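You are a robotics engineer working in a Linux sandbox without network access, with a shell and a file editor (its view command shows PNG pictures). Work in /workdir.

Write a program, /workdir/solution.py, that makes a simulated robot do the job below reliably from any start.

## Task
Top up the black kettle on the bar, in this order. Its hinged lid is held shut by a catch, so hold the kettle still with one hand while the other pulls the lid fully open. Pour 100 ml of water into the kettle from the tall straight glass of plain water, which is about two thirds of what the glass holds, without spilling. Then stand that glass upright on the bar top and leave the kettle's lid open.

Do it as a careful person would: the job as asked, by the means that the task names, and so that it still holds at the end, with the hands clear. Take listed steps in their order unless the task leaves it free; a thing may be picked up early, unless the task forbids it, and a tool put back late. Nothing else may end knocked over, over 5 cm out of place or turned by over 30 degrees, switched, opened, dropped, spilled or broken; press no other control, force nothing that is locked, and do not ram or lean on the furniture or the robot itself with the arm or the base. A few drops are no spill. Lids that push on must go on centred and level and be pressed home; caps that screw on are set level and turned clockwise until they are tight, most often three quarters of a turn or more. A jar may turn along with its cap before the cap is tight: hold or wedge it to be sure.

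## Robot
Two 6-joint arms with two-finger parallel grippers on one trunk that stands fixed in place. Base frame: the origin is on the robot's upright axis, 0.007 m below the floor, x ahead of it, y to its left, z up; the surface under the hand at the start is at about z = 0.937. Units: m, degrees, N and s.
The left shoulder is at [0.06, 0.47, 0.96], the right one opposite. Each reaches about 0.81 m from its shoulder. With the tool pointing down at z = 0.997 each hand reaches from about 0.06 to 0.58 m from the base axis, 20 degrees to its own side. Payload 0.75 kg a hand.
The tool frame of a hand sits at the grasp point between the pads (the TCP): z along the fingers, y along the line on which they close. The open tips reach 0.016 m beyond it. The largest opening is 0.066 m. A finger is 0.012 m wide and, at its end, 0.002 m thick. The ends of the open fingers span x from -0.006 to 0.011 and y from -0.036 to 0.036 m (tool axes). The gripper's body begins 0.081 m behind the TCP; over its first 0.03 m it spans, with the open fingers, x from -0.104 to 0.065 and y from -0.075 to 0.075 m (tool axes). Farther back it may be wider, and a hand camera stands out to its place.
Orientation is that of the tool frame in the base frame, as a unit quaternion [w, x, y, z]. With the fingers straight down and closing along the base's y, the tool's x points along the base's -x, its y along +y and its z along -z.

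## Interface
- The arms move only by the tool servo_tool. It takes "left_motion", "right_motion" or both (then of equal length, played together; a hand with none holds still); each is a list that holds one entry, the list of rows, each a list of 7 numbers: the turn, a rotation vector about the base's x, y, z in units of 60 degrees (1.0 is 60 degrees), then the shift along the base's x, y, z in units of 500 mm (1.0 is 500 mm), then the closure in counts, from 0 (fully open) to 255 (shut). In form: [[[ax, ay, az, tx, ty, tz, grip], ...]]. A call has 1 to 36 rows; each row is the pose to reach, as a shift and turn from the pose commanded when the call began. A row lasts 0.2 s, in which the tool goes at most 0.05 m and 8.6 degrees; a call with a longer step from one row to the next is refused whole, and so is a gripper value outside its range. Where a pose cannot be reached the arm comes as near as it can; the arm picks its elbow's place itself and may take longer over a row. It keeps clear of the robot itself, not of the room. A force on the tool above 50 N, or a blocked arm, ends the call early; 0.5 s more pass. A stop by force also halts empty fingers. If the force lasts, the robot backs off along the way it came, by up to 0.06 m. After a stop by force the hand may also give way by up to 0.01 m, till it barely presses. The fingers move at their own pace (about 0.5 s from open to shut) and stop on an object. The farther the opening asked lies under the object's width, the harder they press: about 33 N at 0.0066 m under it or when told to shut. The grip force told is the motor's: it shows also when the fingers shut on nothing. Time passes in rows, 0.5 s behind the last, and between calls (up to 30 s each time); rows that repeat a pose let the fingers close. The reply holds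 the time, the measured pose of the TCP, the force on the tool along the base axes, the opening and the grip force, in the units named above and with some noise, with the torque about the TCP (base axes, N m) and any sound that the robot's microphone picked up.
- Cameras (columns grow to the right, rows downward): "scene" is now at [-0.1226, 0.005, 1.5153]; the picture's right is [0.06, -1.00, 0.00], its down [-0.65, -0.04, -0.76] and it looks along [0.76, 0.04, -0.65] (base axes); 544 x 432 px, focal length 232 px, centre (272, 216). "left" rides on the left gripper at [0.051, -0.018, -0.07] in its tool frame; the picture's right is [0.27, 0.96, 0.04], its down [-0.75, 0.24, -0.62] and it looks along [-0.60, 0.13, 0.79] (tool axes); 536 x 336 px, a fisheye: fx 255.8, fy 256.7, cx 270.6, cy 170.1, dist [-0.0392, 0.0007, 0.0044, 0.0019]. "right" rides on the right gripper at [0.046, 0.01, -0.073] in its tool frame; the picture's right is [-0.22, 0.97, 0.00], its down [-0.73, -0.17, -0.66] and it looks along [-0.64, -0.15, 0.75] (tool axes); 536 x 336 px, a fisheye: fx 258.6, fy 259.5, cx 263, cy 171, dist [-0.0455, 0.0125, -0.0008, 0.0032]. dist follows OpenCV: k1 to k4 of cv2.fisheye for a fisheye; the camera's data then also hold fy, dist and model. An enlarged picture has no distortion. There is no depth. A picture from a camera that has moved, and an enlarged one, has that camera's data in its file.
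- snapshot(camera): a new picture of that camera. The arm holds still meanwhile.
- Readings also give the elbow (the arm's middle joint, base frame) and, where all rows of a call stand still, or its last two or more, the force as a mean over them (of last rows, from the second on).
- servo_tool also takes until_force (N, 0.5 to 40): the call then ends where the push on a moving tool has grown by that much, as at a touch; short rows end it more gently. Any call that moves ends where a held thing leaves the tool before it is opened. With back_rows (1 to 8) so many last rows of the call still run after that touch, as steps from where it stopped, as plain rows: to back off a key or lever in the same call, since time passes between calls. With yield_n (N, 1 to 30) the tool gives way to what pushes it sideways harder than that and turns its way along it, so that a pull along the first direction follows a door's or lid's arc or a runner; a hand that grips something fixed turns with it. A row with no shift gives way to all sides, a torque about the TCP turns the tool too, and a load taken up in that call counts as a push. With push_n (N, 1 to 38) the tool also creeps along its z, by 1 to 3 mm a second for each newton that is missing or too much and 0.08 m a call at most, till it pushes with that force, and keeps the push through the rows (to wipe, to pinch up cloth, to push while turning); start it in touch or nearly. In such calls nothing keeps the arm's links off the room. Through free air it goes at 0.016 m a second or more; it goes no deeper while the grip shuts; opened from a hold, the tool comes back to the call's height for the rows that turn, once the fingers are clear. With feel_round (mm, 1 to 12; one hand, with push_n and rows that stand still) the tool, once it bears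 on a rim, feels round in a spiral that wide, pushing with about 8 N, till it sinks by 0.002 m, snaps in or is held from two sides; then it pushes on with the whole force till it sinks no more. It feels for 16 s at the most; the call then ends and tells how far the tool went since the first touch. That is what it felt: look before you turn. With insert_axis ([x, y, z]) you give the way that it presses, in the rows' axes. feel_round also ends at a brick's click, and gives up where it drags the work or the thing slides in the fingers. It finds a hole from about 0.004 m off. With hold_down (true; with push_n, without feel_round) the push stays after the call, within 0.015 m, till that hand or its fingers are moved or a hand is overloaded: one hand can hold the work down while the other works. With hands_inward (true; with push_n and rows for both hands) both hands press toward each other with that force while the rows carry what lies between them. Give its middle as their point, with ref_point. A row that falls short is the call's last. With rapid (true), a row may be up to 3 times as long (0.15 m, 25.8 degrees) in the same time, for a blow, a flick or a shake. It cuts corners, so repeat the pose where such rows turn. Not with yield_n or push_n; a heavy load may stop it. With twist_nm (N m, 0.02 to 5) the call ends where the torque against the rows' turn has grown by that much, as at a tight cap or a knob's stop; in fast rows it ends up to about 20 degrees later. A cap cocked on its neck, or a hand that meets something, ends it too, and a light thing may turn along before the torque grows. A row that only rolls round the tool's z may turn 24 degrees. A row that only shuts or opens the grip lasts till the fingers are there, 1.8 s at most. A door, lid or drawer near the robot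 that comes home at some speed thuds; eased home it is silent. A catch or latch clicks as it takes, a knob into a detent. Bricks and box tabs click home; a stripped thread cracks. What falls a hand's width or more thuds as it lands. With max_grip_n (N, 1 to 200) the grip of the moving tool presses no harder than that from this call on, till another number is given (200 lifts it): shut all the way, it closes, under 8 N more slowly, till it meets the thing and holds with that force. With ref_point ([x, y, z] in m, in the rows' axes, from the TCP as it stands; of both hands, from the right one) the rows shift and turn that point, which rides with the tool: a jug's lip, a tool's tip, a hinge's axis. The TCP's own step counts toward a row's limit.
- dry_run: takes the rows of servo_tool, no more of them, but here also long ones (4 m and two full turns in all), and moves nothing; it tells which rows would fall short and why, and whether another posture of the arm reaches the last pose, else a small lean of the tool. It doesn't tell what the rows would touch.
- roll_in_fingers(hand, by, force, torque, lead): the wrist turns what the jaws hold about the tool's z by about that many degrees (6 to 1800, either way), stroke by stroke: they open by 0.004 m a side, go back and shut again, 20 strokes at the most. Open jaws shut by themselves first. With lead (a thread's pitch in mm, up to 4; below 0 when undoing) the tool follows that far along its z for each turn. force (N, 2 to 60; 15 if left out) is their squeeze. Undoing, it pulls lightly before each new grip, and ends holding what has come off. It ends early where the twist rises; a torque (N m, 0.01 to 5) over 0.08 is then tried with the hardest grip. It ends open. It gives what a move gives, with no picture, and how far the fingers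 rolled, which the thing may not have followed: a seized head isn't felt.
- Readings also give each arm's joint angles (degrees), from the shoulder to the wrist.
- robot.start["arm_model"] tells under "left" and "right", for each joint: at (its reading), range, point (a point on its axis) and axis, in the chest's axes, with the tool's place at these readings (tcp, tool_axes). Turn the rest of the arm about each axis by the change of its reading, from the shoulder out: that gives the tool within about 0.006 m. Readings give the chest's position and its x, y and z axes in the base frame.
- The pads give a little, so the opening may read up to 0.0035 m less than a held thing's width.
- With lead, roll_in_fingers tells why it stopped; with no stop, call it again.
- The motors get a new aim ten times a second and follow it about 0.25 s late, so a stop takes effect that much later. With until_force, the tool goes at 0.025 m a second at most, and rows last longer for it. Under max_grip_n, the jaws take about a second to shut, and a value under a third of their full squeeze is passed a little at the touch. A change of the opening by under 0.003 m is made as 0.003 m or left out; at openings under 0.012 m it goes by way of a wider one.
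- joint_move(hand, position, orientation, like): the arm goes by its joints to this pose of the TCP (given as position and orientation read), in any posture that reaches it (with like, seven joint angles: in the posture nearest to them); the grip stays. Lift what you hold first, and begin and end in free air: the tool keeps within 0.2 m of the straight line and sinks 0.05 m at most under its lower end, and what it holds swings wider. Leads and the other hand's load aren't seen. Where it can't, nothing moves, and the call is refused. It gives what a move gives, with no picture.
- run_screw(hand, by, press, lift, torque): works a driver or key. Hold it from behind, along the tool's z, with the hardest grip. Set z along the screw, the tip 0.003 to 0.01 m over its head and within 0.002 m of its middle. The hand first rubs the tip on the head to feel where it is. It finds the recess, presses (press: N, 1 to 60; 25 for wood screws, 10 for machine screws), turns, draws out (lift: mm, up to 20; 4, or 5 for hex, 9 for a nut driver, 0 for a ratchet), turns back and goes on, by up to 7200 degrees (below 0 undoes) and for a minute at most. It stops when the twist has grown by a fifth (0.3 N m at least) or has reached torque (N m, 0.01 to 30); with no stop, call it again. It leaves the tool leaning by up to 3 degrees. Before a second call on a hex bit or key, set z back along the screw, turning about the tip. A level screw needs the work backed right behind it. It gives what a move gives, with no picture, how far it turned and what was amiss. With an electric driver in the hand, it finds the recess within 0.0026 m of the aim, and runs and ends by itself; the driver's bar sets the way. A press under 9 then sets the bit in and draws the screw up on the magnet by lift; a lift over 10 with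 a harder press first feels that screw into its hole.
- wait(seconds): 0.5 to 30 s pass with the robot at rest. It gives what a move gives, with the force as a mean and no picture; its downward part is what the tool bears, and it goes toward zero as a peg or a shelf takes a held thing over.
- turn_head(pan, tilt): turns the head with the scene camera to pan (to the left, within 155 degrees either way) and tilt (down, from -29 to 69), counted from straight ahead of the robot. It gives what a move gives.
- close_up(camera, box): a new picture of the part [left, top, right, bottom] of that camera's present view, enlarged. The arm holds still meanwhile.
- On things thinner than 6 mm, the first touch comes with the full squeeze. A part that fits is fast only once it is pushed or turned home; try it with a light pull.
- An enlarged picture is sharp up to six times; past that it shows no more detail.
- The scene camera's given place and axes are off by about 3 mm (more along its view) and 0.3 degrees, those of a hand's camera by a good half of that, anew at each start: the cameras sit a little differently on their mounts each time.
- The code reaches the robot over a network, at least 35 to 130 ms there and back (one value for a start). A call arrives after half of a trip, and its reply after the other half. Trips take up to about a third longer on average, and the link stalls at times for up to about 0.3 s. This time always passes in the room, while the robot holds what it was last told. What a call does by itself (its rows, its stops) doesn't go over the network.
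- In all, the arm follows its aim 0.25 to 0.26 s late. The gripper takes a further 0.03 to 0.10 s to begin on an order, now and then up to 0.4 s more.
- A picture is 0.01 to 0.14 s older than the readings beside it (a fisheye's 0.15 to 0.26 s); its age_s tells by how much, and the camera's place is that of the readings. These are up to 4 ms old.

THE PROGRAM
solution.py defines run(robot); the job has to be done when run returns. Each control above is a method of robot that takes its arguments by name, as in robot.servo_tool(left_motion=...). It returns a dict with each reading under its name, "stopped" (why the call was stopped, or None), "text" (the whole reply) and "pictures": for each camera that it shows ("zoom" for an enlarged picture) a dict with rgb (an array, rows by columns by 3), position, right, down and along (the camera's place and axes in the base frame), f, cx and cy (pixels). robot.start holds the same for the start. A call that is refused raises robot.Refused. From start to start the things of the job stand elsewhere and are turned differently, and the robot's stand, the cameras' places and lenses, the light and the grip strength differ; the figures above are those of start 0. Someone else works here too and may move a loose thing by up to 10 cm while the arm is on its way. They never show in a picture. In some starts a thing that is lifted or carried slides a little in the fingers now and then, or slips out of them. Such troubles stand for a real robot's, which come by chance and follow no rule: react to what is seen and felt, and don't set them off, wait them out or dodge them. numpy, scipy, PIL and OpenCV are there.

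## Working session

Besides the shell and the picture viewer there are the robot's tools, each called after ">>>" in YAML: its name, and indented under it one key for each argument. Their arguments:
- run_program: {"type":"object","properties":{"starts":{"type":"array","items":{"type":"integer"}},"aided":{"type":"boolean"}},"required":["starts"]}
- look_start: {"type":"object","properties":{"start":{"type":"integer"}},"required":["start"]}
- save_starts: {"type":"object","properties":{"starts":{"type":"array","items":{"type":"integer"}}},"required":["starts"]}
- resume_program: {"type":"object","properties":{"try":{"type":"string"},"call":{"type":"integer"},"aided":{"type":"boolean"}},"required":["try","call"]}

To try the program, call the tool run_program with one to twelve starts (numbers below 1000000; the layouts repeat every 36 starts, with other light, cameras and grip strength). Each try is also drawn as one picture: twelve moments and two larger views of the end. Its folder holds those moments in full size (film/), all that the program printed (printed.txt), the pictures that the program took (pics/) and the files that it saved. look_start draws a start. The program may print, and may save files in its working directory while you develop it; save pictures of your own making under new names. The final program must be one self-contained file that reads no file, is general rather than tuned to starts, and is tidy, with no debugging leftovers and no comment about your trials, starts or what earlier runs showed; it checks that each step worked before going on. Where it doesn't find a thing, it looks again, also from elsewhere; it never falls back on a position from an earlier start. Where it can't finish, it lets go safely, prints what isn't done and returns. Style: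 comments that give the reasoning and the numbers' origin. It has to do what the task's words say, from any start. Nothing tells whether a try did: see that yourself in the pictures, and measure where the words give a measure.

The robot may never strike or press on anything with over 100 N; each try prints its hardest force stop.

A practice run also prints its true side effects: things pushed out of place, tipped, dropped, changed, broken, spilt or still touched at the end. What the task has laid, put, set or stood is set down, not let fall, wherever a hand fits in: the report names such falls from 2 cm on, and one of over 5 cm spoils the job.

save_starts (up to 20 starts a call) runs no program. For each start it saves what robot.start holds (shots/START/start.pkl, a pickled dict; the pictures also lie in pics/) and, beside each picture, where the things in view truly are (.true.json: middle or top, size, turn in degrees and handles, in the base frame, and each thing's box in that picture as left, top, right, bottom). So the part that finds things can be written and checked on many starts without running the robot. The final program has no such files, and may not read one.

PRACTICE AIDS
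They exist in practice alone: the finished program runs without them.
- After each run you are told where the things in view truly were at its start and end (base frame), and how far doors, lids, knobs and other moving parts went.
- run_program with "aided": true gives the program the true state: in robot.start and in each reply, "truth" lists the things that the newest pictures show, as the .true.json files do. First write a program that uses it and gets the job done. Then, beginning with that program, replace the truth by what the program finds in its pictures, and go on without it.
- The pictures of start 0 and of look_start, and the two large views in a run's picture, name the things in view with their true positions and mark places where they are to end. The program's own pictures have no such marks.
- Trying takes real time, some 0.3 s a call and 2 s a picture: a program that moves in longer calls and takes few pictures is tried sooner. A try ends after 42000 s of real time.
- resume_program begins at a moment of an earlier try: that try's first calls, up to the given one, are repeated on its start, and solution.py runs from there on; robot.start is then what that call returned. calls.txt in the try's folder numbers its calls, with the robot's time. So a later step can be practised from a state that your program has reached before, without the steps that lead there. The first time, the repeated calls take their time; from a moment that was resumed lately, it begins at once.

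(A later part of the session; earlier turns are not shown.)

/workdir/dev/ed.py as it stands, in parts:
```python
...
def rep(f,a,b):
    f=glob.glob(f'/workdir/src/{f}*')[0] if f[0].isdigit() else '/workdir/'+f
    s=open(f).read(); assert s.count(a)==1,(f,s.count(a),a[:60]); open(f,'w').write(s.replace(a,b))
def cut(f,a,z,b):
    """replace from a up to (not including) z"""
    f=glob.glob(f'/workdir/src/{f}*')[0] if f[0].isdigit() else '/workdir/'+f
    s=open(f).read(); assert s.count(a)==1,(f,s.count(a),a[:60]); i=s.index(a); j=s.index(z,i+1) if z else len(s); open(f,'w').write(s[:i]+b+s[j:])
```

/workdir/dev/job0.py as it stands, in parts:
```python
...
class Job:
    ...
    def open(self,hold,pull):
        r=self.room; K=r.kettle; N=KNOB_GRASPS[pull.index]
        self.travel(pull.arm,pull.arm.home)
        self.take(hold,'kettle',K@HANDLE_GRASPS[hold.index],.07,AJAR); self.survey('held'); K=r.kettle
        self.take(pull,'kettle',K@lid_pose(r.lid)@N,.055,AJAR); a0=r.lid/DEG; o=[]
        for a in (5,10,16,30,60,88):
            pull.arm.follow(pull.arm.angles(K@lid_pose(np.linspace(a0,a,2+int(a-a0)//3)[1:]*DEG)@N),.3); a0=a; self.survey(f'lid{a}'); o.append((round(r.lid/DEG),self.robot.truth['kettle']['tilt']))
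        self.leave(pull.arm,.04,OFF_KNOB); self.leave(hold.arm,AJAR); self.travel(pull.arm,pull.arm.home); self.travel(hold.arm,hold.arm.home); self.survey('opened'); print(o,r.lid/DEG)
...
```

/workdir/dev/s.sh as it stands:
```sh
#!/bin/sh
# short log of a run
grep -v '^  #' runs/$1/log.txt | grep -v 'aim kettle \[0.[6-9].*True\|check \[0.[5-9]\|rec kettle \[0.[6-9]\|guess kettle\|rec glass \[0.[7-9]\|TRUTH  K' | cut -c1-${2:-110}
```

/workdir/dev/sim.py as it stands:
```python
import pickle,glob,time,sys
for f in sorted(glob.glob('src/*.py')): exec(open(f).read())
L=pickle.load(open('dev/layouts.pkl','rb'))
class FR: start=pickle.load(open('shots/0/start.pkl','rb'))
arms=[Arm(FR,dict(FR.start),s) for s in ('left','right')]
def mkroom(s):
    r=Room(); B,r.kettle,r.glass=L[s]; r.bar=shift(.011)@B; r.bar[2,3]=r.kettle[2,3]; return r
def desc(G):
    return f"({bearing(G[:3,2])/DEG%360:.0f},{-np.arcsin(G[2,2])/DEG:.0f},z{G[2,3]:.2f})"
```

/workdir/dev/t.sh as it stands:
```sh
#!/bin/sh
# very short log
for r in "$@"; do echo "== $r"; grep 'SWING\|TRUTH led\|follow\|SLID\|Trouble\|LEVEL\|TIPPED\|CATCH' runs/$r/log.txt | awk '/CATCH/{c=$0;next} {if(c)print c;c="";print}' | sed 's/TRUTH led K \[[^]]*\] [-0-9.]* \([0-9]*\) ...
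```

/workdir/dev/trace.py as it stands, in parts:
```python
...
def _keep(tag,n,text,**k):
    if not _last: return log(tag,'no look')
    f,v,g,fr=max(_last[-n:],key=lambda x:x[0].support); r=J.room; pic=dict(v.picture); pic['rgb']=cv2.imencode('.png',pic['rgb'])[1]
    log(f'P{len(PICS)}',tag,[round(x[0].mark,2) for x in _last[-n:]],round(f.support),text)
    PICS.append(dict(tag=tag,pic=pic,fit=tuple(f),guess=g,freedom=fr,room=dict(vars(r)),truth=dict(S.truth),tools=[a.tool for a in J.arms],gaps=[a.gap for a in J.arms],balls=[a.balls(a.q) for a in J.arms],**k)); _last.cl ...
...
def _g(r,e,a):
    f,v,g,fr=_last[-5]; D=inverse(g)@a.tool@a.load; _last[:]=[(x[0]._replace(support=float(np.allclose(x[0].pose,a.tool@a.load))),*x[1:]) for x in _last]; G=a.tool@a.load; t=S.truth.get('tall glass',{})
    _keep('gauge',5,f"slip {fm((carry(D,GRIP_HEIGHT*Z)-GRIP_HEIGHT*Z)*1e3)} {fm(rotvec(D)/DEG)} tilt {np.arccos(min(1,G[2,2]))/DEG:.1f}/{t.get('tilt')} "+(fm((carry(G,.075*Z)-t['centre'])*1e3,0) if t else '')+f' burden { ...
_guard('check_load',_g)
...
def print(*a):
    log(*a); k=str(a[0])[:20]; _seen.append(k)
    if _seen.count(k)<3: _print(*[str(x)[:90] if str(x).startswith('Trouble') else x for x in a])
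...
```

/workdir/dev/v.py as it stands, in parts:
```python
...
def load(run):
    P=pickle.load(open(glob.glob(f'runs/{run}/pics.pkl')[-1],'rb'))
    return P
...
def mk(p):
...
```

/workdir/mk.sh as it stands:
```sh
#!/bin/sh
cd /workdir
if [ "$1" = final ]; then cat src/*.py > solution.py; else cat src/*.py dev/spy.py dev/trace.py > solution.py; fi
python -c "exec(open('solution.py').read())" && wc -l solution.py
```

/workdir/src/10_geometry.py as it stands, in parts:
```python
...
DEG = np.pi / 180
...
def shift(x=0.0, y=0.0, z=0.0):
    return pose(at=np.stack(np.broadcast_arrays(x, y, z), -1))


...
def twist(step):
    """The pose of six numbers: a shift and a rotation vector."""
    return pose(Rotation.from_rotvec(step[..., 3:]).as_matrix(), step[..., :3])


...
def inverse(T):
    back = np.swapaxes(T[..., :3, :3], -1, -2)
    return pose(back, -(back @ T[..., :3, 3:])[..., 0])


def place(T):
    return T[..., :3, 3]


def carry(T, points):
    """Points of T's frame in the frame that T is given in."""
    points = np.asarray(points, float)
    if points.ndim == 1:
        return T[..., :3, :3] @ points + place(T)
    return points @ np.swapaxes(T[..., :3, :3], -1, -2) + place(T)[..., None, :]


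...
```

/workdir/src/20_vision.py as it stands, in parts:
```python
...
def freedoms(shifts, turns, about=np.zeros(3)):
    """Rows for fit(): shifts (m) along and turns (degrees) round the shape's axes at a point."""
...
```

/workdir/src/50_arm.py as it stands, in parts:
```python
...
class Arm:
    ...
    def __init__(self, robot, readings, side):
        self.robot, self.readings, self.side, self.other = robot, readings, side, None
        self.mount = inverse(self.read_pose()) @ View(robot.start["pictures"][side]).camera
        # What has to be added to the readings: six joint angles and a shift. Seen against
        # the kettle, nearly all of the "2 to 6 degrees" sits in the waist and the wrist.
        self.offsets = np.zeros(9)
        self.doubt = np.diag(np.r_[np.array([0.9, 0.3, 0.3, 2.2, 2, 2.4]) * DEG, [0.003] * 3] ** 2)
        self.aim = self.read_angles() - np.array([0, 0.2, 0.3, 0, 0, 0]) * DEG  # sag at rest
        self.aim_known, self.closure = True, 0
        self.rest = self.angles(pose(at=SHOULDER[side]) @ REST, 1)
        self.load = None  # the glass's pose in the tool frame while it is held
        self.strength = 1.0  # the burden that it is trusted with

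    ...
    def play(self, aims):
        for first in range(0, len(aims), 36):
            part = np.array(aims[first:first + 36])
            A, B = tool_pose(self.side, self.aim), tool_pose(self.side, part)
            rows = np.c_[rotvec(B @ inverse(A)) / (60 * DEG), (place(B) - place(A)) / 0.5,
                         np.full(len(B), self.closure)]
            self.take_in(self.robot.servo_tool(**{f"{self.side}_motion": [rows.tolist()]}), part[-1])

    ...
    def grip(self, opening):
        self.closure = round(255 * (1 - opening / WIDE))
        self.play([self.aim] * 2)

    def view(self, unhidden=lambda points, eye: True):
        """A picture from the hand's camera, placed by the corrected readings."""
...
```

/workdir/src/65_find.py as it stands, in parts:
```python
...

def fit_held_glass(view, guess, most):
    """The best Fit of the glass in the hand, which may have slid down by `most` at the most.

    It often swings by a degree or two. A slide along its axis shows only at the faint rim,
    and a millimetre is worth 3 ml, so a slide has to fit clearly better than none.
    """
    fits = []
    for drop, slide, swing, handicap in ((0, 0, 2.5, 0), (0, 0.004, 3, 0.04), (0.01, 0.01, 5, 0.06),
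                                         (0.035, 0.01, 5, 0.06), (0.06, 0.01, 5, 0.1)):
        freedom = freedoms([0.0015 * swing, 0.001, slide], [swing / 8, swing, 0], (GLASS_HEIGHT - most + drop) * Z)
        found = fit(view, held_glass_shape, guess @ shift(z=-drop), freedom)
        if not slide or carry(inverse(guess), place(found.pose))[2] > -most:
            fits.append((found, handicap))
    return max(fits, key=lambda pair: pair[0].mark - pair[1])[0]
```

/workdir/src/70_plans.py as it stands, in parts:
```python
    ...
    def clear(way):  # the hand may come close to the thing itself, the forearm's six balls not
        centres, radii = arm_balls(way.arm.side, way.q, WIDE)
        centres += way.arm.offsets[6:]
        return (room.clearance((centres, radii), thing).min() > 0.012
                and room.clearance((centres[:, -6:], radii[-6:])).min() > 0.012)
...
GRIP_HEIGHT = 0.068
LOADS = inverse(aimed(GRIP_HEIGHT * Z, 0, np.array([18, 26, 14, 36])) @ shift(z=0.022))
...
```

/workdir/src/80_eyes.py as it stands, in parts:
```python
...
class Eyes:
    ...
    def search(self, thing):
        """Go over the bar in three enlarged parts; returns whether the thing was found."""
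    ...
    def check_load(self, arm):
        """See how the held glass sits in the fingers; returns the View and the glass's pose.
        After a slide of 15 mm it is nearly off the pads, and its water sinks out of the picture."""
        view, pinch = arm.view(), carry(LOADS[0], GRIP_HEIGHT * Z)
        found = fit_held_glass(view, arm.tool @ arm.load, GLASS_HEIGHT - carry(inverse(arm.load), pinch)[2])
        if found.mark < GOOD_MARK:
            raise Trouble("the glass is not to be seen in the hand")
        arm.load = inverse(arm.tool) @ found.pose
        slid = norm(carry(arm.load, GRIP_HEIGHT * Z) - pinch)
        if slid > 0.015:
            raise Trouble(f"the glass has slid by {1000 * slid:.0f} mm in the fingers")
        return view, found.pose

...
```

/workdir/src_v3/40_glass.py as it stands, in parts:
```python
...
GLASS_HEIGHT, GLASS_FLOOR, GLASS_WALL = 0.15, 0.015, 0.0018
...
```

```bash
cd /workdir && python - <<'E'
exec(open('dev/ed.py').read())
cut('src/65_find.py','def fit_held_glass(','    return max(fits, key=lambda pair','''def fit_held_glass(view, guess, most, widened):
    """The best Fit of the glass in the hand, which may have slid down by `most` at the most.

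    It often swings by a degree or two. A slide along its axis shows only at the faint rim, and
    a millimetre is worth 3 ml, so a slide has to fit clearly better than none, unless the
    fingers have felt it too: the glass is wider at the top. Held at the rim, it dangles.
    """
    fits = []
    for drop, slide, roll, swing, handicap in (
            (0, 0, 0.3, 2.5, 0), (0, 0.004, 0.4, 3, 0.04), (0.01, 0.01, 0.6, 5, 0.06),
            (0.035, 0.01, 0.6, 5, 0.06), (0.06, 0.01, 0.6, 5, 0.1),
            (most - 0.008, 0.005, 1.2, 10, 0.12), (most - 0.008, 0.005, 3.5, 4, 0.12)):
        pinch = (GLASS_HEIGHT - most + drop) * Z
        freedom = freedoms([0.0015 * min(swing, 5), 0.001, slide], [roll, swing, 0], pinch)
        found = fit(view, held_glass_shape, guess @ shift(z=-drop), freedom, 2500 if drop else 900)
        if not slide or carry(inverse(guess), place(found.pose))[2] > -most:
            fits.append((found, 0 if widened else handicap))
''')
E
cat dev/ed.py; tail -26 src/65_find.py | tail -8
cat > dev/a17.py <<'E'
exec(open('dev/v.py').read().split("if __name__")[0])
import re
_fit=fit; L=[]
def fit(*a): L.append(_fit(*a)); return L[-1]
n=0; M=[]
for f in sorted(glob.glob('runs/03[2-9]*/pics.pkl')):
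    if '038_start115' in f: lim=29
    else: lim=999
    P=pickle.load(open(f,'rb')); lines={x.split()[0]:x for x in open(f[:-8]+'log.txt') if x.startswith('P')}; prev=None
    for i,p in enumerate(P[:lim+1]):
        if p['tag']!='gauge': continue
        v,sh,r=mk(p); k=p['side']=='right'; fr=p['freedom']; T=p['fit'][0]
        m=re.search(r'(\[.*?\]).*slip \[(.*?)\] \[(.*?)\]',lines[f'P{i}']); s=np.array(m[2].split(),float)/1e3; D=twist(np.r_[0,0,0,np.array(m[3].split(),float)*DEG]); D[:3,3]=s+GRIP_HEIGHT*Z-D[:3,:3]@(GRIP_HEIGHT*Z)
        guess=T@inverse(D); pinch=carry(LOADS[0],GRIP_HEIGHT*Z); most=GLASS_HEIGHT-carry(inverse(guess)@p['tools'][k],pinch)[2]
        L.clear(); found=fit_held_glass(v,guess,most,False); n+=1
        d=(carry(inverse(T)@found.pose,GRIP_HEIGHT*Z)-GRIP_HEIGHT*Z)*1e3
        if most>.07 and s[2]>-.012: M.append(max(x.mark for x in L[5:])-max(x.mark-h for x,h in zip(L,(0,.04,.06))))
        if abs(d[2])>2.5 or s[2]<-.012: print(f[5:-9],i,round(most,3),s[2]*1e3,d,[round(x.mark,2) for x in L],flush=True)
print(n,np.percentile(M,[50,90,98,100])*100)
E
time OMP_NUM_THREADS=1 python dev/a17.py; cat /tmp/a13.txt
```

```text
import glob
def rep(f,a,b):
    f=glob.glob(f'/workdir/src/{f}*')[0] if f[0].isdigit() else '/workdir/'+f
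    s=open(f).read(); assert s.count(a)==1,(f,s.count(a),a[:60]); open(f,'w').write(s.replace(a,b))
def cut(f,a,z,b):
    """replace from a up to (not including) z"""
    f=glob.glob(f'/workdir/src/{f}*')[0] if f[0].isdigit() else '/workdir/'+f
    s=open(f).read(); assert s.count(a)==1,(f,s.count(a),a[:60]); i=s.index(a); j=s.index(z,i+1) if z else len(s); open(f,'w').write(s[:i]+b+s[j:])
        pinch = (GLASS_HEIGHT - most + drop) * Z
        freedom = freedoms([0.0015 * min(swing, 5), 0.001, slide], [roll, swing, 0], pinch)
        found = fit(view, held_glass_shape, guess @ shift(z=-drop), freedom, 2500 if drop else 900)
        if not slide or carry(inverse(guess), place(found.pose))[2] > -most:
            fits.append((found, 0 if widened else handicap))
    return max(fits, key=lambda pair: pair[0].mark - pair[1])[0]


037_start30 40 0.082 -56.7 [ 0.  0. -0.] [0.47, 0.51, 0.5, 0.49, 0.72, 0.68, 0.68]
038_start115 29 0.082 -71.0 [ 1.2 -0.3 -1.6] [0.26, 0.27, 0.52, 0.38, 0.65, 0.74, 0.65]
038_start118 25 0.084 -14.6 [-0.  -0.   0.9] [0.54, 0.57, 0.71, 0.45, 0.73, 0.74, 0.74]
038_start121 28 0.082 -56.5 [ 0.2  0.1 -0.2] [0.55, 0.53, 0.49, 0.52, 0.74, 0.7, 0.7]
038_start121 35 0.082 -29.9 [ 0.  0. -0.] [0.56, 0.58, 0.59, 0.7, 0.56, 0.54, 0.52]
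039_start124 56 0.082 -0.0 [ -4.2  -7.1 -78.2] [0.57, 0.58, 0.59, 0.45, 0.55, 0.63, 0.72]
039_start124 58 0.081 -71.6 [ 3.1 -0.9 -1.5] [0.38, 0.38, 0.35, 0.39, 0.51, 0.79, 0.47]
039_start129 22 0.082 -27.6 [-0.5 -0.2  1.1] [0.56, 0.57, 0.64, 0.64, 0.56, 0.5, 0.5]
179 [-18.7  -6.    1.4  14.7]
real	3m48.792s
user	3m42.994s
sys	0m5.216s
```

```bash
cd /workdir && python - <<'E'
exec(open('dev/ed.py').read())
rep('65','0 if widened else handicap','abs(handicap - 0.07 * widened)')
rep('80','''        found = fit_held_glass(view, arm.tool @ arm.load, GLASS_HEIGHT - carry(inverse(arm.load), pinch)[2])
''','''        above = GLASS_HEIGHT - carry(inverse(arm.load), pinch)[2]
        found = fit_held_glass(view, arm.tool @ arm.load, above, arm.gap > arm.last_gap + 0.00025)
        arm.last_gap = arm.gap
''')
rep('50','''        self.aim_known, self.closure = True, 0
''','''        self.aim_known, self.closure = True, 0
        self.last_gap = self.gap  # when the fingers last gripped, or what they hold was looked at
''')
rep('50','''        self.play([self.aim] * 2)
''','''        self.play([self.aim] * 2)
        self.last_gap = self.gap
''')
rep('dev/trace.py','_last[-5]','_last[-7]'); rep('dev/trace.py',"_keep('gauge',5","_keep('gauge',7")
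E
./mk.sh; cat /tmp/a13.txt; ps aux | grep a13 | head -2; time OMP_NUM_THREADS=1 python dev/p2.py 'range(36)' 2>&1 | cut -c1-120
```

```text
1943 solution.py
agent     9377  0.0  0.0   4320  2620 ?        S    18:21   0:00 grep a13
5 spinr(-0,-0,-45)0.9 r(-7,-0,-105)0.8 r(-1,-2,-30)1.0 O Gl(-2,12,-0)0.9 r(-4,-12,104)0.7 Pl r(17,-7,15)0.9 r(0,2,32)0.7
33 r(-4,1,-45)1.0 O Pl r(3,2,44)1.0 0.1 10s 11m err1 sp168 edge68 err0 sp167 edge68
[ 0  0  0  1  8 11  6  5  3  1  1]
real	3m39.692s
user	6m33.524s
sys	0m1.490s
```

```bash
cd /workdir && cat dev/p2.py; cat /tmp/a13.txt
```

```text
"""offline play of Job.advance; args: layouts (n>=36: disturbed + noisy slides)"""
exec(open('dev/sim.py').read())
f=lambda D:f"({D[0,3]*100:.0f},{D[1,3]*100:.0f},{bearing(D[:3,0])/DEG:.0f})"
class A(Arm):
    q=gap=None
    def follow(s,path,speed): s.q=path[-1]; s.far+=sweep(np.diff(path,axis=0)).sum()
class J(Job):
    def travel(s,a,g):
        t=time.process_time(); case=pickle.dumps((s.room,[(x.q,x.load,x.gap) for x in s.arms],a.side,g)); f=a.far; ok=True
        try: Job.travel(s,a,g)
        except Trouble: s.w.append('errR'); a.q=g; ok=False
        s.k+=1; pickle.dump((case,ok,time.process_time()-t,a.far-f),open(f'/tmp/routes/{s.n}_{s.k}.pkl','wb'))
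    def go(s,w): s.travel(w.arm,w.q[0]); w.arm.q=w.q[-1]
    def home(s,*ws):
        for w in ws: s.travel(w.arm,w.arm.rest)
    def lead(s,way,th,b):
        s.go(way); D=way.poses[-3]@inverse(way.poses[3]); D[2,3]=0; r=s.room; T=getattr(r,th)@D
        if th=='kettle' and b is BACK and way.poses[3][2,3]<.16:
            H=shift(.125); P=r.kettle@way.poses[3:-2]@inverse(way.poses[3])@H; P=np.concatenate([P[:1]]+[glide(A,B,6) for A,B in zip(P,P[1:])]); yaw=bearing(P[0][:3,0]); Ks=[]
            for A,B in zip(P,P[1:]):
                u=(place(B)-place(A))@turn(Z,yaw)[:3,:3]; w=np.linspace(rotvec(B@inverse(A))[2],u[1]/.165,60); vy=u[1]-.125*w
                yaw+=w[np.argmax(np.abs(vy-.04*w)<=s.rho*np.sqrt(u[0]**2+vy**2+.005*w*w)+1e-9)]; Ks.append(pose(at=place(B))@turn(Z,yaw)@inverse(H))
            Ks=np.array(Ks); e=norm(place(Ks[-1])-place(T)); T=Ks[-1]; sp=(norm(place(Ks)-place(r.glass))-.11).min()
            if e>.025 or sp<.012 or from_edge(r,Ks).min()<.07: s.w.append(f'err{e*1e3:.0f} sp{sp*1e3:.0f} edge{from_edge(r,Ks).min()*1e3:.0f}')
        setattr(r,th,T@shift(*s.rng.normal(0,.003,2))@turn(Z,s.rng.normal(0,1.5*DEG)))
        way.arm.q=way.arm.angles(getattr(r,th)@way.poses[3]@b[-1]) if 0 else way.q[-1]; s.home(way); s.o.append(f"{'G' if th=='glass' else 'spin' if b is OFF_KNOB else ''}{way.arm.side[0]}{f(D)}{way.merit:.1f}")
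    def open_lid(s,h,p):
        s.go(h); s.go(p); s.room.lid=FULLY_OPEN; h.arm.q=h.arm.angles(tool_pose(h.arm.side,h.arm.q)@BACK[0]); s.home(*sorted((h,p),key=lambda w:w.arm.side)); s.o.append('O')
    def fill(s,w):
        s.first_level=s.room.level+.038; s.o.append('P'+w.arm.side[0]); s.go(w); a,r=w.arm,s.room; hd=turn(Z, bearing(w.poses[3][:3, 2]))
        a.load, r.glass, r.carried = inverse(w.poses[3]) @ hd, r.glass @ hd, True; a.gap=GLASS_GAP; poses, costs, styles = pour_styles(a.load)
        try:
            s.travel(a,ways(r, "kettle", [a], poses, costs, laden=5)[0].q[0]); w=glass_ways(r,a,a.load)[0]; s.travel(a,w.q[-1])
        except (Trouble,IndexError) as e: s.w.append('errR-laden'+str(e)[:5])
        a.load,r.carried,a.gap=None,False,WIDE; a.q=a.angles(tool_pose(a.side,w.q[3])@BACK[0],w.bend); s.home(w); r.glass=pose(at=place(r.glass))
def mkjob():
    j=J(FR)
    for a in j.arms: a.__class__=A; a.q=a.rest; a.gap=WIDE; a.far=0
    return j
def one(n):
    j=mkjob(); j.n=n; j.k=0; r=j.room=mkroom(n%36); j.o=[]; j.rng=np.random.default_rng(n); t=time.process_time(); j.w=[]; j.rho=.45
    while n>=36:
        th=j.rng.choice(['kettle','glass']); a=j.rng.uniform(0,6.28); T=shift(*(j.rng.uniform(.04,.1)*np.array([np.cos(a),np.sin(a)])))@getattr(r,th); u=r.but(**{th:T})
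        if from_edge(u,T).min()>.09 and u.clearance(glass_balls(shift(z=.03)@u.glass),'glass')>.02 and min(norm((place(T)-x)[:2]) for x in SHOULDER.values())<.75:
            setattr(r,th,T); j.o.append(th[0]); break
    r.kettle_home=r.kettle
    try:
        for i in range(22):
            if not j.advance(): break
        else: j.o.append('FAIL long')
    except Trouble: j.o.append('FAIL')
    return [n,*j.o,round(r.astray(r.kettle),1),f'{time.process_time()-t:.0f}s {sum(a.far for a in j.arms):.0f}m '+' '.join(j.w)]
if __name__=='__main__':
    import multiprocessing as mp
    ns=eval(sys.argv[1]); N=[]
    for x in mp.Pool(2).imap(one,ns):
        N.append(len(x)-3)
        if len(ns)<10 or len(x)>12 or 'FAIL' in str(x) or 'err' in str(x): print(*x,flush=True)
    print(np.bincount(N))
143
```

>>> run_program:
  starts: [124,2,114,127]
  aided: true

```text
start 124: the program ran to its end; ended at 633 s after 302 calls; force stops 0; side effects: none; picture: runs/040_start124/film.png
truly, at the start (base frame, m): kettle middle [0.503, -0.023, 1.036], turned -18.0 degrees; kettle lid middle [0.477, -0.014, 1.137], turned to -0.0 degrees (shut 0.0, open 82.0); tall glass middle [0.693, 0.104, 1.014], turned 118.0 degrees; bar top top [0.762, -0.069, 0.939], turned -90.0 degrees; kettle switch middle [0.496, -0.122, 0.961], turned to -0.0 degrees (shut 0.0, open 14.0)
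truly, at the end (base frame, m): kettle middle [0.516, -0.022, 1.036], turned -25.0 degrees; kettle lid middle [0.536, -0.031, 1.195], turned to 81.9 degrees (shut 0.0, open 82.0); tall glass middle [0.63, 0.181, 1.014], turned 130.0 degrees; bar top top [0.762, -0.069, 0.939], turned -90.0 degrees
truly, parts that move: kettle lid turns from 0 (shut) to 82 (open) degrees: -0 at the start, -0 to 82 on the way, 81.9 at the end; kettle switch turns from 0 (shut) to 14 (open) degrees: -0 at the start, -0 to -0 on the way, 0 at the end; gift box lid turns from 0 (shut) to 170 (open) degrees: -0 at the start, -0 to -0 on the way, -0 at the end; right bar cupboard drawer slides from 0 (shut) to 455 (open) mm: 0 at the start, 0 to 0 on the way, 0 at the end; top left bar cupboard drawer slides from 0 (shut) to 455 (open) mm: 0 at the start, 0 to 0 on the way, 0 at the end; light switch rocker turns from -7 (shut) to 7 (open) degrees: 7 at the start, 7 to 7 on the way, 7 at the end; second left bar cupboard drawer slides from 0 (shut) to 455 (open) mm: 0 at the start, 0 to 0 on the way, 0 at the end
Done: about 100 ml poured.
r-105 O r87 r27 r8 Gl Pl r-4 [75.2 56.9 35.6] scene [73.1 35.3]

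start 2: the program ran to its end; ended at 719 s after 353 calls; force stops 0; side effects: none; picture: runs/040_start2/film.png
truly, at the start (base frame, m): kettle middle [0.554, -0.169, 1.033], turned -1.0 degrees; kettle lid middle [0.526, -0.168, 1.134], turned to -0.0 degrees (shut 0.0, open 82.0); tall glass middle [0.701, 0.122, 1.01], turned -41.0 degrees
truly, at the end (base frame, m): kettle middle [0.554, -0.184, 1.033], turned -17.0 degrees; kettle lid middle [0.575, -0.19, 1.191], turned to 81.9 degrees (shut 0.0, open 82.0); tall glass middle [0.655, 0.238, 1.01], turned -40.0 degrees; kettle switch middle [0.549, -0.283, 0.957], turned to 0.0 degrees (shut 0.0, open 14.0)
truly, parts that move: kettle lid turns from 0 (shut) to 82 (open) degrees: -0 at the start, -0 to 82 on the way, 81.9 at the end; gift box lid turns from 0 (shut) to 170 (open) degrees: -0 at the start, -0 to -0 on the way, -0 at the end; right bar cupboard drawer slides from 0 (shut) to 455 (open) mm: 0 at the start, 0 to 0 on the way, 0 at the end; kettle switch turns from 0 (shut) to 14 (open) degrees: -0 at the start, -0 to -0 on the way, 0 at the end; top left bar cupboard drawer slides from 0 (shut) to 455 (open) mm: 0 at the start, 0 to 0 on the way, 0 at the end; light switch rocker turns from -7 (shut) to 7 (open) degrees: 7 at the start, 7 to 7 on the way, 7 at the end; second left bar cupboard drawer slides from 0 (shut) to 455 (open) mm: 0 at the start, 0 to 0 on the way, 0 at the end; atomiser button slides from 0 (shut) to 4 (open) mm: -0 at the start, -0 to -0 on the way, -0 at the end
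Done: about 103 ml poured.
r-120 r-83 O r104 r30 Gl Pl r26 r27 [70.4 57.5 34.4] scene [72.5 33.5]

start 114: the program ran to its end; ended at 569 s after 284 calls; force stops 0; side effects: none; picture: runs/040_start114/film.png
truly, at the start (base frame, m): kettle middle [0.511, -0.121, 1.026], turned -3.0 degrees; kettle lid middle [0.483, -0.119, 1.126], turned to -0.0 degrees (shut 0.0, open 82.0); tall glass middle [0.588, 0.111, 1.003], turned 67.0 degrees; bar top top [0.732, 0.009, 0.928], turned -85.0 degrees; kettle switch middle [0.53, -0.219, 0.95], turned to -0.0 degrees (shut 0.0, open 14.0)
truly, at the end (base frame, m): kettle middle [0.512, -0.128, 1.026], turned 4.0 degrees; kettle lid middle [0.533, -0.126, 1.184], turned to 81.9 degrees (shut 0.0, open 82.0); tall glass middle [0.589, 0.111, 1.003], turned 69.0 degrees; bar top top [0.732, 0.009, 0.928], turned -85.0 degrees
truly, parts that move: kettle lid turns from 0 (shut) to 82 (open) degrees: -0 at the start, -0 to 82 on the way, 81.9 at the end; kettle switch turns from 0 (shut) to 14 (open) degrees: -0 at the start, -0 to -0 on the way, 0 at the end; gift box lid turns from 0 (shut) to 170 (open) degrees: -0 at the start, -0 to -0 on the way, -0 at the end; right bar cupboard drawer slides from 0 (shut) to 455 (open) mm: 0 at the start, 0 to 0 on the way, 0 at the end; top left bar cupboard drawer slides from 0 (shut) to 455 (open) mm: 0 at the start, 0 to 0 on the way, 0 at the end; second left bar cupboard drawer slides from 0 (shut) to 455 (open) mm: 0 at the start, 0 to 0 on the way, 0 at the end
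Done: about 105 ml poured.
r-105 r-30 O r25 r22 Pl r48 r48 [70.1 57.8 35.9] scene [72.8 33.2]

start 127: the program ran to its end; ended at 399 s after 194 calls; force stops 0; side effects: none; picture: runs/040_start127/film.png
truly, at the start (base frame, m): kettle middle [0.422, 0.005, 1.021], turned -94.0 degrees; kettle lid middle [0.424, 0.033, 1.122], turned to -0.0 degrees (shut 0.0, open 82.0); tall glass middle [0.416, 0.39, 0.998], turned 4.0 degrees; bar top top [0.651, 0.189, 0.923], turned -87.0 degrees; light switch rocker middle [0.563, -0.577, 1.286], turned to 7.0 degrees (shut -7.0, open 7.0); top left bar cupboard drawer middle [0.506, 0.481, 0.771], slid to 0.0 (shut 0.0, open 0.455)
truly, at the end (base frame, m): kettle middle [0.407, 0.005, 1.021], turned -108.0 degrees; kettle lid middle [0.401, -0.016, 1.18], turned to 81.9 degrees (shut 0.0, open 82.0); tall glass middle [0.416, 0.389, 0.998], turned 6.0 degrees; bar top top [0.651, 0.189, 0.923], turned -87.0 degrees; light switch rocker middle [0.563, -0.577, 1.286], turned to 7.0 degrees (shut -7.0, open 7.0)
truly, parts that move: kettle lid turns from 0 (shut) to 82 (open) degrees: -0 at the start, -0 to 82 on the way, 81.9 at the end; light switch rocker turns from -7 (shut) to 7 (open) degrees: 7 at the start, 7 to 7 on the way, 7 at the end; top left bar cupboard drawer slides from 0 (shut) to 455 (open) mm: 0 at the start, 0 to 0 on the way, 0 at the end; kettle switch turns from 0 (shut) to 14 (open) degrees: -0 at the start, -0 to -0 on the way, 0 at the end; right bar cupboard drawer slides from 0 (shut) to 455 (open) mm: 0 at the start, 0 to 0 on the way, 0 at the end; gift box lid turns from 0 (shut) to 170 (open) degrees: -0 at the start, -0 to -0 on the way, -0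 at the end; second left bar cupboard drawer slides from 0 (shut) to 455 (open) mm: 0 at the start, 0 to 0 on the way, 0 at the end
Trouble: the glass has slid by 16 mm in the fingers
Done: about 90 ml poured.
r-15 O Pl Pl [72.5 48.5 37.1] scene [73.1 38.9]
```

```bash
cd /workdir && dev/t.sh 040_start124 040_start2 040_start114; dev/s.sh 040_start127 150 | sed -n '/FILL/,$p'
```

```text
== 040_start124
f193[-6 -4 -4 -0] f219[-5 -4 -4 0] f246[-4 -4 -4 0] f252[-5 -4 -4 -0] f233[-3 -4 -4 -0] f215[-3 -4 -4 0] f139[0 -5 -2 0] t0 s[14 54 -0 -28] CATCH 12 11 20 0 8.7 SWING [-0.1 -0.3 -0.7 -0.3 -0.5 -1.2] 82.0 tilt 1 f260[-0 0 1 -0] f257[-5 -4 -4 -1] f248[-5 -4 -4 -0] f256[-5 -4 -4 1] f275[-4 -4 -4 0] f261[-3 -4 -4 -0] t0 s[2 -12 0 3] f217[-5 -6 -4 -0] t0 s[5 -17 0 7] f219[-5 -5 -4 0] t0 s[-32 7 1 4] s[-1 -1 -0 -0] L 73.7 e 71.6 T 74.8 lip [-16 -14 272] L 55.4 e 50.8 T 81.3 lip [-9 -9 267] L 34.1 e 33.7 f209[-5 -4 -2 -0] t1 s[11 8 1 -6] 
== 040_start2
f216[1 1 -2 1] f199[-2 2 -1 1] f210[-1 2 -2 0] f263[1 2 -2 1] t0 s[-47 56 -0 38] f226[-2 3 -2 0] f222[-1 2 -2 0] f221[1 2 -2 1] f174[1 1 -2 0] f152[1 1 -2 0] t1 s[7 28 -0 -13] CATCH 12 11 18 0 11.5 SWING [0.0 -0.4 -0.0 0.5 0.4 1.0] 82.0 tilt 3 f204[4 1 -2 1] f247[4 1 -2 -0] f262[1 2 -2 -1] f283[0 2 -2 -1] f277[0 2 -2 -1] f237[0 2 -2 -0] f262[-2 2 -2 2] t0 s[11 29 -0 -15] f263[-1 2 -2 1] f265[0 1 -2 1] f260[1 -1 -2 1] f262[-0 0 -2 1] t0 s[2 15 0 -11] s[-1 -0 0 -0] L 68.9 e 71.0 T 74.8 lip [-3 -20 271] L 56.0 e 50.2 T 81.5 lip [-1 -11 268] L 32.9 e 33.1 f267[-1 3 -1 1] f249[0 3 -1 0] f245[-0 3 -1 -0] f271[-0 3 -1 -0] f270[0 2 -1 0] f247[-1 2 -1 0] f225[1 1 -1 -0] t0 s[5 -11 0 3] f226[0 1 -2 -1] f237[0 1 -2 -0] t0 s[2 2 -0 -0] 
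== 040_start114
f192[-2 -2 2 0] f190[-3 -2 2 0] f211[-3 -1 2 -0] f215[-3 -1 2 1] f224[-3 0 2 0] f228[-2 -0 2 -1] f233[-2 -1 2 -0] t0 s[1 -2 0 -0] f244[-3 -1 2 1] f219[-3 -1 2 0] t0 s[5 -6 0 4] CATCH 9 6 16 0 4.8 SWING [0.5 -0.2 0.2 -0.2 -0.7 -1.4] 82.0 tilt 1 f267[-2 -0 2 0] f268[-2 -1 2 -1] t0 s[9 16 0 -7] f246[-3 -1 2 0] t0 s[3 9 0 -3] L 68.6 e 71.3 T 74.9 lip [-19 17 283] L 56.3 e 50.5 T 81.8 lip [-12 10 272] L 34.4 e 33.4 f261[-3 -1 2 1] f246[-3 -1 2 -0] f265[-2 -0 2 -0] f214[-3 -1 2 -0] t1 s[2 7 0 -3] f215[-3 -1 2 -1] f236[-1 -1 2 0] f220[-1 -2 2 0] t0 s[1 -11 -0 7] 
FILL left (0,18,z0.06) 1.0
P19 aim glass [0.63, 0.63] 82 True left [-0.9 0.3 0.1 2.3 -0.1 4.6] [-0.5 0.1 -0.5] [-3 -1 -1] level 73.1
P20 aim glass [0.69, 0.69] 112 True left [-0.8 0.3 0.1 2.3 -0.0 4.5] [-0.9 -0.0 0.4] [-2 -1 -1] level 73.1
P21 gauge [0.63, 0.72, 0.74, 0.74, 0.6, 0.57, 0.58] 1 slip [-1.6 -0.1 -15.5] [-0.1 2.2 -0.0] tilt 1.8/1 [-0 1 1] burden 0.84
Trouble: the glass has slid by 16 mm in the fingers
P22 gauge [0.73, 0.72, 0.72, 0.6, 0.61, 0.6, 0.58] 1 slip [0.1 0.1 -0.0] [-0.0 -0.2 0.0] tilt 0.8/1 [0 1 1] burden 0.84
FILL left (0,18,z0.06) 1.0
P26 aim glass [0.65, 0.64] 91 True left [-0.9 0.2 0.1 2.2 0.0 4.5] [-1.0 -0.5 -0.2] [-2 -1 -1] level 73.1
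P27 aim glass [0.69, 0.69] 109 True left [-0.9 0.3 0.1 2.2 0.1 4.5] [-1.1 -0.6 1.0] [-1 -1 -1] level 73.1
P28 gauge [0.77, 0.79, 0.79, 0.65, 0.71, 0.73, 0.72] 1 slip [-1.1 -0.3 -0.0] [-0.2 0.2 -0.0] tilt 1.0/1 [-1 -1 0] burden 0.84
POUR [320 60] 0.032
P29 gauge [0.83, 0.83, 0.83, 0.59, 0.55, 0.51, 0.51] 1 slip [-0.1 -0.1 -0.0] [0.1 0.3 -0.0] tilt 20.9/22 [-3 -1 -2] burden 0.94
LEVEL 71.0 expected 71.6
P31 gauge [0.8, 0.79, 0.79, 0.57, 0.61, 0.56, 0.56] 1 slip [-0.2 -0.1 -0.0] [-0.0 -0.3 0.0] tilt 55.0/56 [-2 -2 -2] burden 0.94
TIPPED 75.6 lip [-17 13 273]
P32 gauge [0.82, 0.83, 0.83, 0.63, 0.59, 0.67, 0.67] 1 slip [-6.3 -0.1 -0.0] [0.1 -1.5 -0.0] tilt 20.0/21 [-3 -3 1] burden 0.94
LEVEL 47.0 expected 50.8
P34 gauge [0.85, 0.83, 0.84, 0.57, 0.61, 0.54, 0.52] 1 slip [-0.2 0.0 -0.0] [-0.0 -0.7 0.0] tilt 54.8/56 [-3 -2 -1] burden 0.95
TIPPED 79.4 lip [-13 10 270]
P35 gauge [0.8, 0.82, 0.84, 0.56, 0.61, 0.61, 0.61] 1 slip [-0.0 -0.0 -0.0] [0.0 0.2 0.0] tilt 20.8/22 [-3 -2 1] burden 0.95
LEVEL 35.6 expected 33.7
P36 gauge [0.82, 0.83, 0.83, 0.56, 0.61, 0.5, 0.51] 1 slip [0.1 0.0 -0.0] [0.0 -0.2 -0.0] tilt 0.6/0 [-1 -0 2] burden 0.84
P38 rec glass [0.69] 176 True [-3 -3 -1] level 38.9
Done: about 90 ml poured.
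r-15 O Pl Pl [72.5 48.5 37.1] scene [73.1 38.9]
```

>>> run_program:
  starts: [134,135,136,137,139,140,142]
  aided: true

```text
start 134: the program ran to its end; ended at 425 s after 211 calls; force stops 0; side effects: none; picture: runs/041_start134/film.png
truly, at the start (base frame, m): kettle middle [0.483, -0.011, 1.024], turned -45.0 degrees; kettle lid middle [0.464, 0.01, 1.124], turned to -0.0 degrees (shut 0.0, open 82.0); tall glass middle [0.534, 0.445, 1.001], turned 166.0 degrees; bar top top [0.659, 0.157, 0.926], turned -91.0 degrees; light switch rocker middle [0.513, -0.6, 1.289], turned to 7.0 degrees (shut -7.0, open 7.0); kettle switch middle [0.432, -0.096, 0.948], turned to -0.0 degrees (shut 0.0, open 14.0)
truly, at the end (base frame, m): kettle middle [0.481, -0.02, 1.024], turned -44.0 degrees; kettle lid middle [0.497, -0.034, 1.182], turned to 81.9 degrees (shut 0.0, open 82.0); tall glass middle [0.535, 0.443, 1.001], turned 175.0 degrees; bar top top [0.659, 0.157, 0.926], turned -91.0 degrees; light switch rocker middle [0.513, -0.6, 1.289], turned to 7.0 degrees (shut -7.0, open 7.0)
truly, parts that move: kettle lid turns from 0 (shut) to 82 (open) degrees: -0 at the start, -0 to 82 on the way, 81.9 at the end; light switch rocker turns from -7 (shut) to 7 (open) degrees: 7 at the start, 7 to 7 on the way, 7 at the end; kettle switch turns from 0 (shut) to 14 (open) degrees: -0 at the start, -0 to -0 on the way, 0 at the end; gift box lid turns from 0 (shut) to 170 (open) degrees: -0 at the start, -0 to -0 on the way, -0 at the end; right bar cupboard drawer slides from 0 (shut) to 455 (open) mm: 0 at the start, 0 to 0 on the way, 0 at the end; top left bar cupboard drawer slides from 0 (shut) to 455 (open) mm: 0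 at the start, 0 to 0 on the way, 0 at the end; second left bar cupboard drawer slides from 0 (shut) to 455 (open) mm: 0 at the start, 0 to 0 on the way, 0 at the end
Done: about 99 ml poured.
r-75 O Pl r74 [69.8 58.7 34.1] scene [73.4 35.9]

start 135: the program ran to its end; ended at 418 s after 191 calls; force stops 0; side effects: none; picture: runs/041_start135/film.png
truly, at the start (base frame, m): kettle middle [0.494, -0.022, 1.018], turned -65.0 degrees; kettle lid middle [0.483, 0.003, 1.119], turned to -0.0 degrees (shut 0.0, open 82.0); tall glass middle [0.468, 0.187, 0.996], turned 124.0 degrees; green bottle cap middle [0.716, -0.531, 1.014], turned -76.0 degrees
truly, at the end (base frame, m): kettle middle [0.49, -0.022, 1.018], turned -64.0 degrees; kettle lid middle [0.5, -0.041, 1.177], turned to 81.9 degrees (shut 0.0, open 82.0); tall glass middle [0.468, 0.185, 0.996], turned 122.0 degrees; bar top top [0.652, -0.015, 0.921], turned -95.0 degrees
truly, parts that move: kettle lid turns from 0 (shut) to 82 (open) degrees: -0 at the start, -0 to 82 on the way, 81.9 at the end; gift box lid turns from 0 (shut) to 170 (open) degrees: -0 at the start, -0 to -0 on the way, -0 at the end; right bar cupboard drawer slides from 0 (shut) to 455 (open) mm: 0 at the start, 0 to 0 on the way, 0 at the end; kettle switch turns from 0 (shut) to 14 (open) degrees: -0 at the start, -0 to -0 on the way, 0 at the end; top left bar cupboard drawer slides from 0 (shut) to 455 (open) mm: 0 at the start, 0 to 0 on the way, 0 at the end; second left bar cupboard drawer slides from 0 (shut) to 455 (open) mm: 0 at the start, 0 to 0 on the way, 0 at the end
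Done: about 100 ml poured.
r-60 O Pl r59 [72.2 57.2 37.1] scene [73.4 35.6]

start 136: the program ran to its end; ended at 411 s after 189 calls; force stops 0; side effects: none; picture: runs/041_start136/film.png
truly, at the start (base frame, m): kettle middle [0.478, -0.074, 1.018], turned -72.0 degrees; kettle lid middle [0.469, -0.047, 1.119], turned to -0.0 degrees (shut 0.0, open 82.0); tall glass middle [0.694, 0.285, 0.995], turned 179.0 degrees; bar top top [0.76, 0.086, 0.92], turned -93.0 degrees; light switch rocker middle [0.581, -0.664, 1.283], turned to 7.0 degrees (shut -7.0, open 7.0); kettle switch middle [0.394, -0.127, 0.942], turned to -0.0 degrees (shut 0.0, open 14.0)
truly, at the end (base frame, m): kettle middle [0.475, -0.074, 1.018], turned -71.0 degrees; kettle lid middle [0.483, -0.094, 1.177], turned to 81.9 degrees (shut 0.0, open 82.0); tall glass middle [0.695, 0.285, 0.995], turned -172.0 degrees; bar top top [0.76, 0.086, 0.92], turned -93.0 degrees; light switch rocker middle [0.581, -0.664, 1.283], turned to 7.0 degrees (shut -7.0, open 7.0); kettle switch middle [0.391, -0.127, 0.942], turned to 0.0 degrees (shut 0.0, open 14.0)
truly, parts that move: kettle lid turns from 0 (shut) to 82 (open) degrees: -0 at the start, -0 to 82 on the way, 81.9 at the end; light switch rocker turns from -7 (shut) to 7 (open) degrees: 7 at the start, 7 to 7 on the way, 7 at the end; kettle switch turns from 0 (shut) to 14 (open) degrees: -0 at the start, -0 to -0 on the way, 0 at the end; right bar cupboard drawer slides from 0 (shut) to 455 (open) mm: 0 at the start, 0 to 0 on the way, 0 at the end; gift box lid turns from 0 (shut) to 170 (open) degrees: -0 at the start, -0 to -0 on the way, -0 at the end; top left bar cupboard drawer slides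 from 0 (shut) to 455 (open) mm: 0 at the start, 0 to 0 on the way, 0 at the end; second left bar cupboard drawer slides from 0 (shut) to 455 (open) mm: 0 at the start, 0 to 0 on the way, 0 at the end
Done: about 107 ml poured.
r-45 O Pl r42 [71.0 59.3 34.4] scene [73.4 32.9]

start 137: the program ran to its end; ended at 650 s after 303 calls; force stops 0; side effects: none; picture: runs/041_start137/film.png
truly, at the start (base frame, m): kettle middle [0.39, -0.091, 1.036], turned 133.0 degrees; kettle lid middle [0.409, -0.112, 1.137], turned to -0.0 degrees (shut 0.0, open 82.0); tall glass middle [0.567, 0.151, 1.013], turned -144.0 degrees; bar top top [0.635, 0.071, 0.938], turned -89.0 degrees; top left bar cupboard drawer middle [0.503, 0.368, 0.786], slid to 0.0 (shut 0.0, open 0.455); hip flask cap middle [0.717, -0.357, 1.03], turned -69.0 degrees
truly, at the end (base frame, m): kettle middle [0.377, -0.104, 1.036], turned 148.0 degrees; kettle lid middle [0.358, -0.093, 1.194], turned to 81.9 degrees (shut 0.0, open 82.0); tall glass middle [0.567, 0.153, 1.013], turned -146.0 degrees; bar top top [0.635, 0.071, 0.938], turned -89.0 degrees
truly, parts that move: kettle lid turns from 0 (shut) to 82 (open) degrees: -0 at the start, -0 to 82 on the way, 81.9 at the end; top left bar cupboard drawer slides from 0 (shut) to 455 (open) mm: 0 at the start, 0 to 0 on the way, 0 at the end; kettle switch turns from 0 (shut) to 14 (open) degrees: -0 at the start, -0 to -0 on the way, 0 at the end; right bar cupboard drawer slides from 0 (shut) to 455 (open) mm: 0 at the start, 0 to 0 on the way, 0 at the end; gift box lid turns from 0 (shut) to 170 (open) degrees: -0 at the start, -0 to -0 on the way, -0 at the end; second left bar cupboard drawer slides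 from 0 (shut) to 455 (open) mm: 0 at the start, 0 to 0 on the way, 0 at the end
Trouble: the glass has slid by 21 mm in the fingers
Done: about 105 ml poured.
O r62 r61 r19 Pl Pl r-59 r-56 [70.7 53.3 34.7] scene [72.2 32.3]

start 139: the program ran to its end; ended at 522 s after 241 calls; force stops 0; side effects: none; picture: runs/041_start139/film.png
truly, at the start (base frame, m): kettle middle [0.425, -0.072, 1.032], turned -22.0 degrees; kettle lid middle [0.4, -0.061, 1.133], turned to -0.0 degrees (shut 0.0, open 82.0); tall glass middle [0.631, 0.193, 1.009], turned 174.0 degrees; bar top top [0.647, 0.121, 0.934], turned -92.0 degrees; light switch rocker middle [0.485, -0.633, 1.297], turned to 7.0 degrees (shut -7.0, open 7.0); kettle switch middle [0.411, -0.171, 0.956], turned to -0.0 degrees (shut 0.0, open 14.0); top left bar cupboard drawer middle [0.532, 0.426, 0.782], slid to 0.0 (shut 0.0, open 0.455); green bottle cap middle [0.724, -0.389, 1.027], turned -114.0 degrees
truly, at the end (base frame, m): kettle middle [0.424, -0.088, 1.032], turned -16.0 degrees; kettle lid middle [0.446, -0.093, 1.191], turned to 81.9 degrees (shut 0.0, open 82.0); tall glass middle [0.631, 0.193, 1.009], turned 173.0 degrees; bar top top [0.647, 0.121, 0.934], turned -92.0 degrees; light switch rocker middle [0.485, -0.633, 1.297], turned to 7.0 degrees (shut -7.0, open 7.0); kettle switch middle [0.421, -0.187, 0.956], turned to 0.0 degrees (shut 0.0, open 14.0)
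truly, parts that move: kettle lid turns from 0 (shut) to 82 (open) degrees: -0 at the start, -0 to 82 on the way, 81.9 at the end; light switch rocker turns from -7 (shut) to 7 (open) degrees: 7 at the start, 7 to 7 on the way, 7 at the end; kettle switch turns from 0 (shut) to 14 (open) degrees: -0 at the start, -0 to -0 on the way, 0 at the end; top left bar cupboard drawer slides from 0 (shut) to 455 (open) mm: 0 at the start, 0 to 0 on the way, 0 at the end; gift box lid turns from 0 (shut) to 170 (open) degrees: -0 at the start, -0 to -0 on the way, -0 at the end; right bar cupboard drawer slides from 0 (shut) to 455 (open) mm: 0 at the start, 0 to 0 on the way, 0 at the end; second left bar cupboard drawer slides from 0 (shut) to 455 (open) mm: 0 at the start, 0 to 0 on the way, 0 at the end
Done: about 103 ml poured.
r-90 r-20 O Pl r105 r-19 [71.3 55.7 35.0] scene [73.4 34.4]

start 140: the program ran to its end; ended at 1028 s after 479 calls; force stops 0; side effects: none; picture: runs/041_start140/film.png
truly, at the start (base frame, m): kettle middle [0.519, -0.029, 1.021], turned -10.0 degrees; kettle lid middle [0.491, -0.024, 1.121], turned to -0.0 degrees (shut 0.0, open 82.0); tall glass middle [0.532, 0.278, 0.998], turned -165.0 degrees; light switch rocker middle [0.582, -0.746, 1.286], turned to 7.0 degrees (shut -7.0, open 7.0)
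truly, at the end (base frame, m): kettle middle [0.515, -0.036, 1.021], turned -5.0 degrees; kettle lid middle [0.537, -0.038, 1.179], turned to 81.9 degrees (shut 0.0, open 82.0); tall glass middle [0.533, 0.276, 0.998], turned -163.0 degrees; bar top top [0.692, 0.018, 0.923], turned -88.0 degrees
truly, parts that move: kettle lid turns from 0 (shut) to 82 (open) degrees: -0 at the start, -0 to 82 on the way, 81.9 at the end; light switch rocker turns from -7 (shut) to 7 (open) degrees: 7 at the start, 7 to 7 on the way, 7 at the end; gift box lid turns from 0 (shut) to 170 (open) degrees: -0 at the start, -0 to -0 on the way, -0 at the end; kettle switch turns from 0 (shut) to 14 (open) degrees: -0 at the start, -0 to -0 on the way, 0 at the end; right bar cupboard drawer slides from 0 (shut) to 455 (open) mm: 0 at the start, 0 to 0 on the way, 0 at the end; top left bar cupboard drawer slides from 0 (shut) to 455 (open) mm: 0 at the start, 0 to 0 on the way, 0 at the end; second left bar cupboard drawer slides from 0 (shut) to 455 (open) mm: 0 at the start, 0 to 0 on the way, 0 at the end; atomiser button slides from 0 (shut) to 4 (open) mm: -0 at the start, -0 to -0 on the way, -0 at the end
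Done: about 109 ml poured.
r-90 r-27 r-9 O Pl r68 r6 r14 r-100 r-29 O r90 r29 [72.2 57.2 35.3] scene [73.4 32.0]

start 142: the program ran to its end; ended at 488 s after 231 calls; force stops 0; side effects: none; picture: runs/041_start142/film.png
truly, at the start (base frame, m): kettle middle [0.449, -0.027, 1.019], turned 57.0 degrees; kettle lid middle [0.433, -0.05, 1.12], turned to -0.0 degrees (shut 0.0, open 82.0); tall glass middle [0.626, 0.31, 0.996], turned 38.0 degrees; bar top top [0.677, 0.088, 0.921], turned -91.0 degrees; light switch rocker middle [0.532, -0.67, 1.284], turned to 7.0 degrees (shut -7.0, open 7.0)
truly, at the end (base frame, m): kettle middle [0.442, -0.02, 1.019], turned 51.0 degrees; kettle lid middle [0.455, -0.003, 1.177], turned to 81.9 degrees (shut 0.0, open 82.0); tall glass middle [0.627, 0.308, 0.996], turned 39.0 degrees; bar top top [0.677, 0.088, 0.921], turned -91.0 degrees; light switch rocker middle [0.532, -0.67, 1.284], turned to 7.0 degrees (shut -7.0, open 7.0)
truly, parts that move: kettle lid turns from 0 (shut) to 82 (open) degrees: -0 at the start, -0 to 82 on the way, 81.9 at the end; light switch rocker turns from -7 (shut) to 7 (open) degrees: 7 at the start, 7 to 7 on the way, 7 at the end; top left bar cupboard drawer slides from 0 (shut) to 455 (open) mm: 0 at the start, 0 to 0 on the way, 0 at the end; right bar cupboard drawer slides from 0 (shut) to 455 (open) mm: 0 at the start, 0 to 0 on the way, 0 at the end; kettle switch turns from 0 (shut) to 14 (open) degrees: 0 at the start, 0 to 0 on the way, 0 at the end; second left bar cupboard drawer slides from 0 (shut) to 455 (open) mm: 0 at the start, 0 to 0 on the way, 0 at the end; atomiser button slides from 0 (shut) to 4 (open) mm: -0 at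 the start, -0 to -0 on the way, -0 at the end
Done: about 99 ml poured.
l45 O l-65 Pl l30 [72.2 54.5 33.5] scene [72.8 35.3]
```

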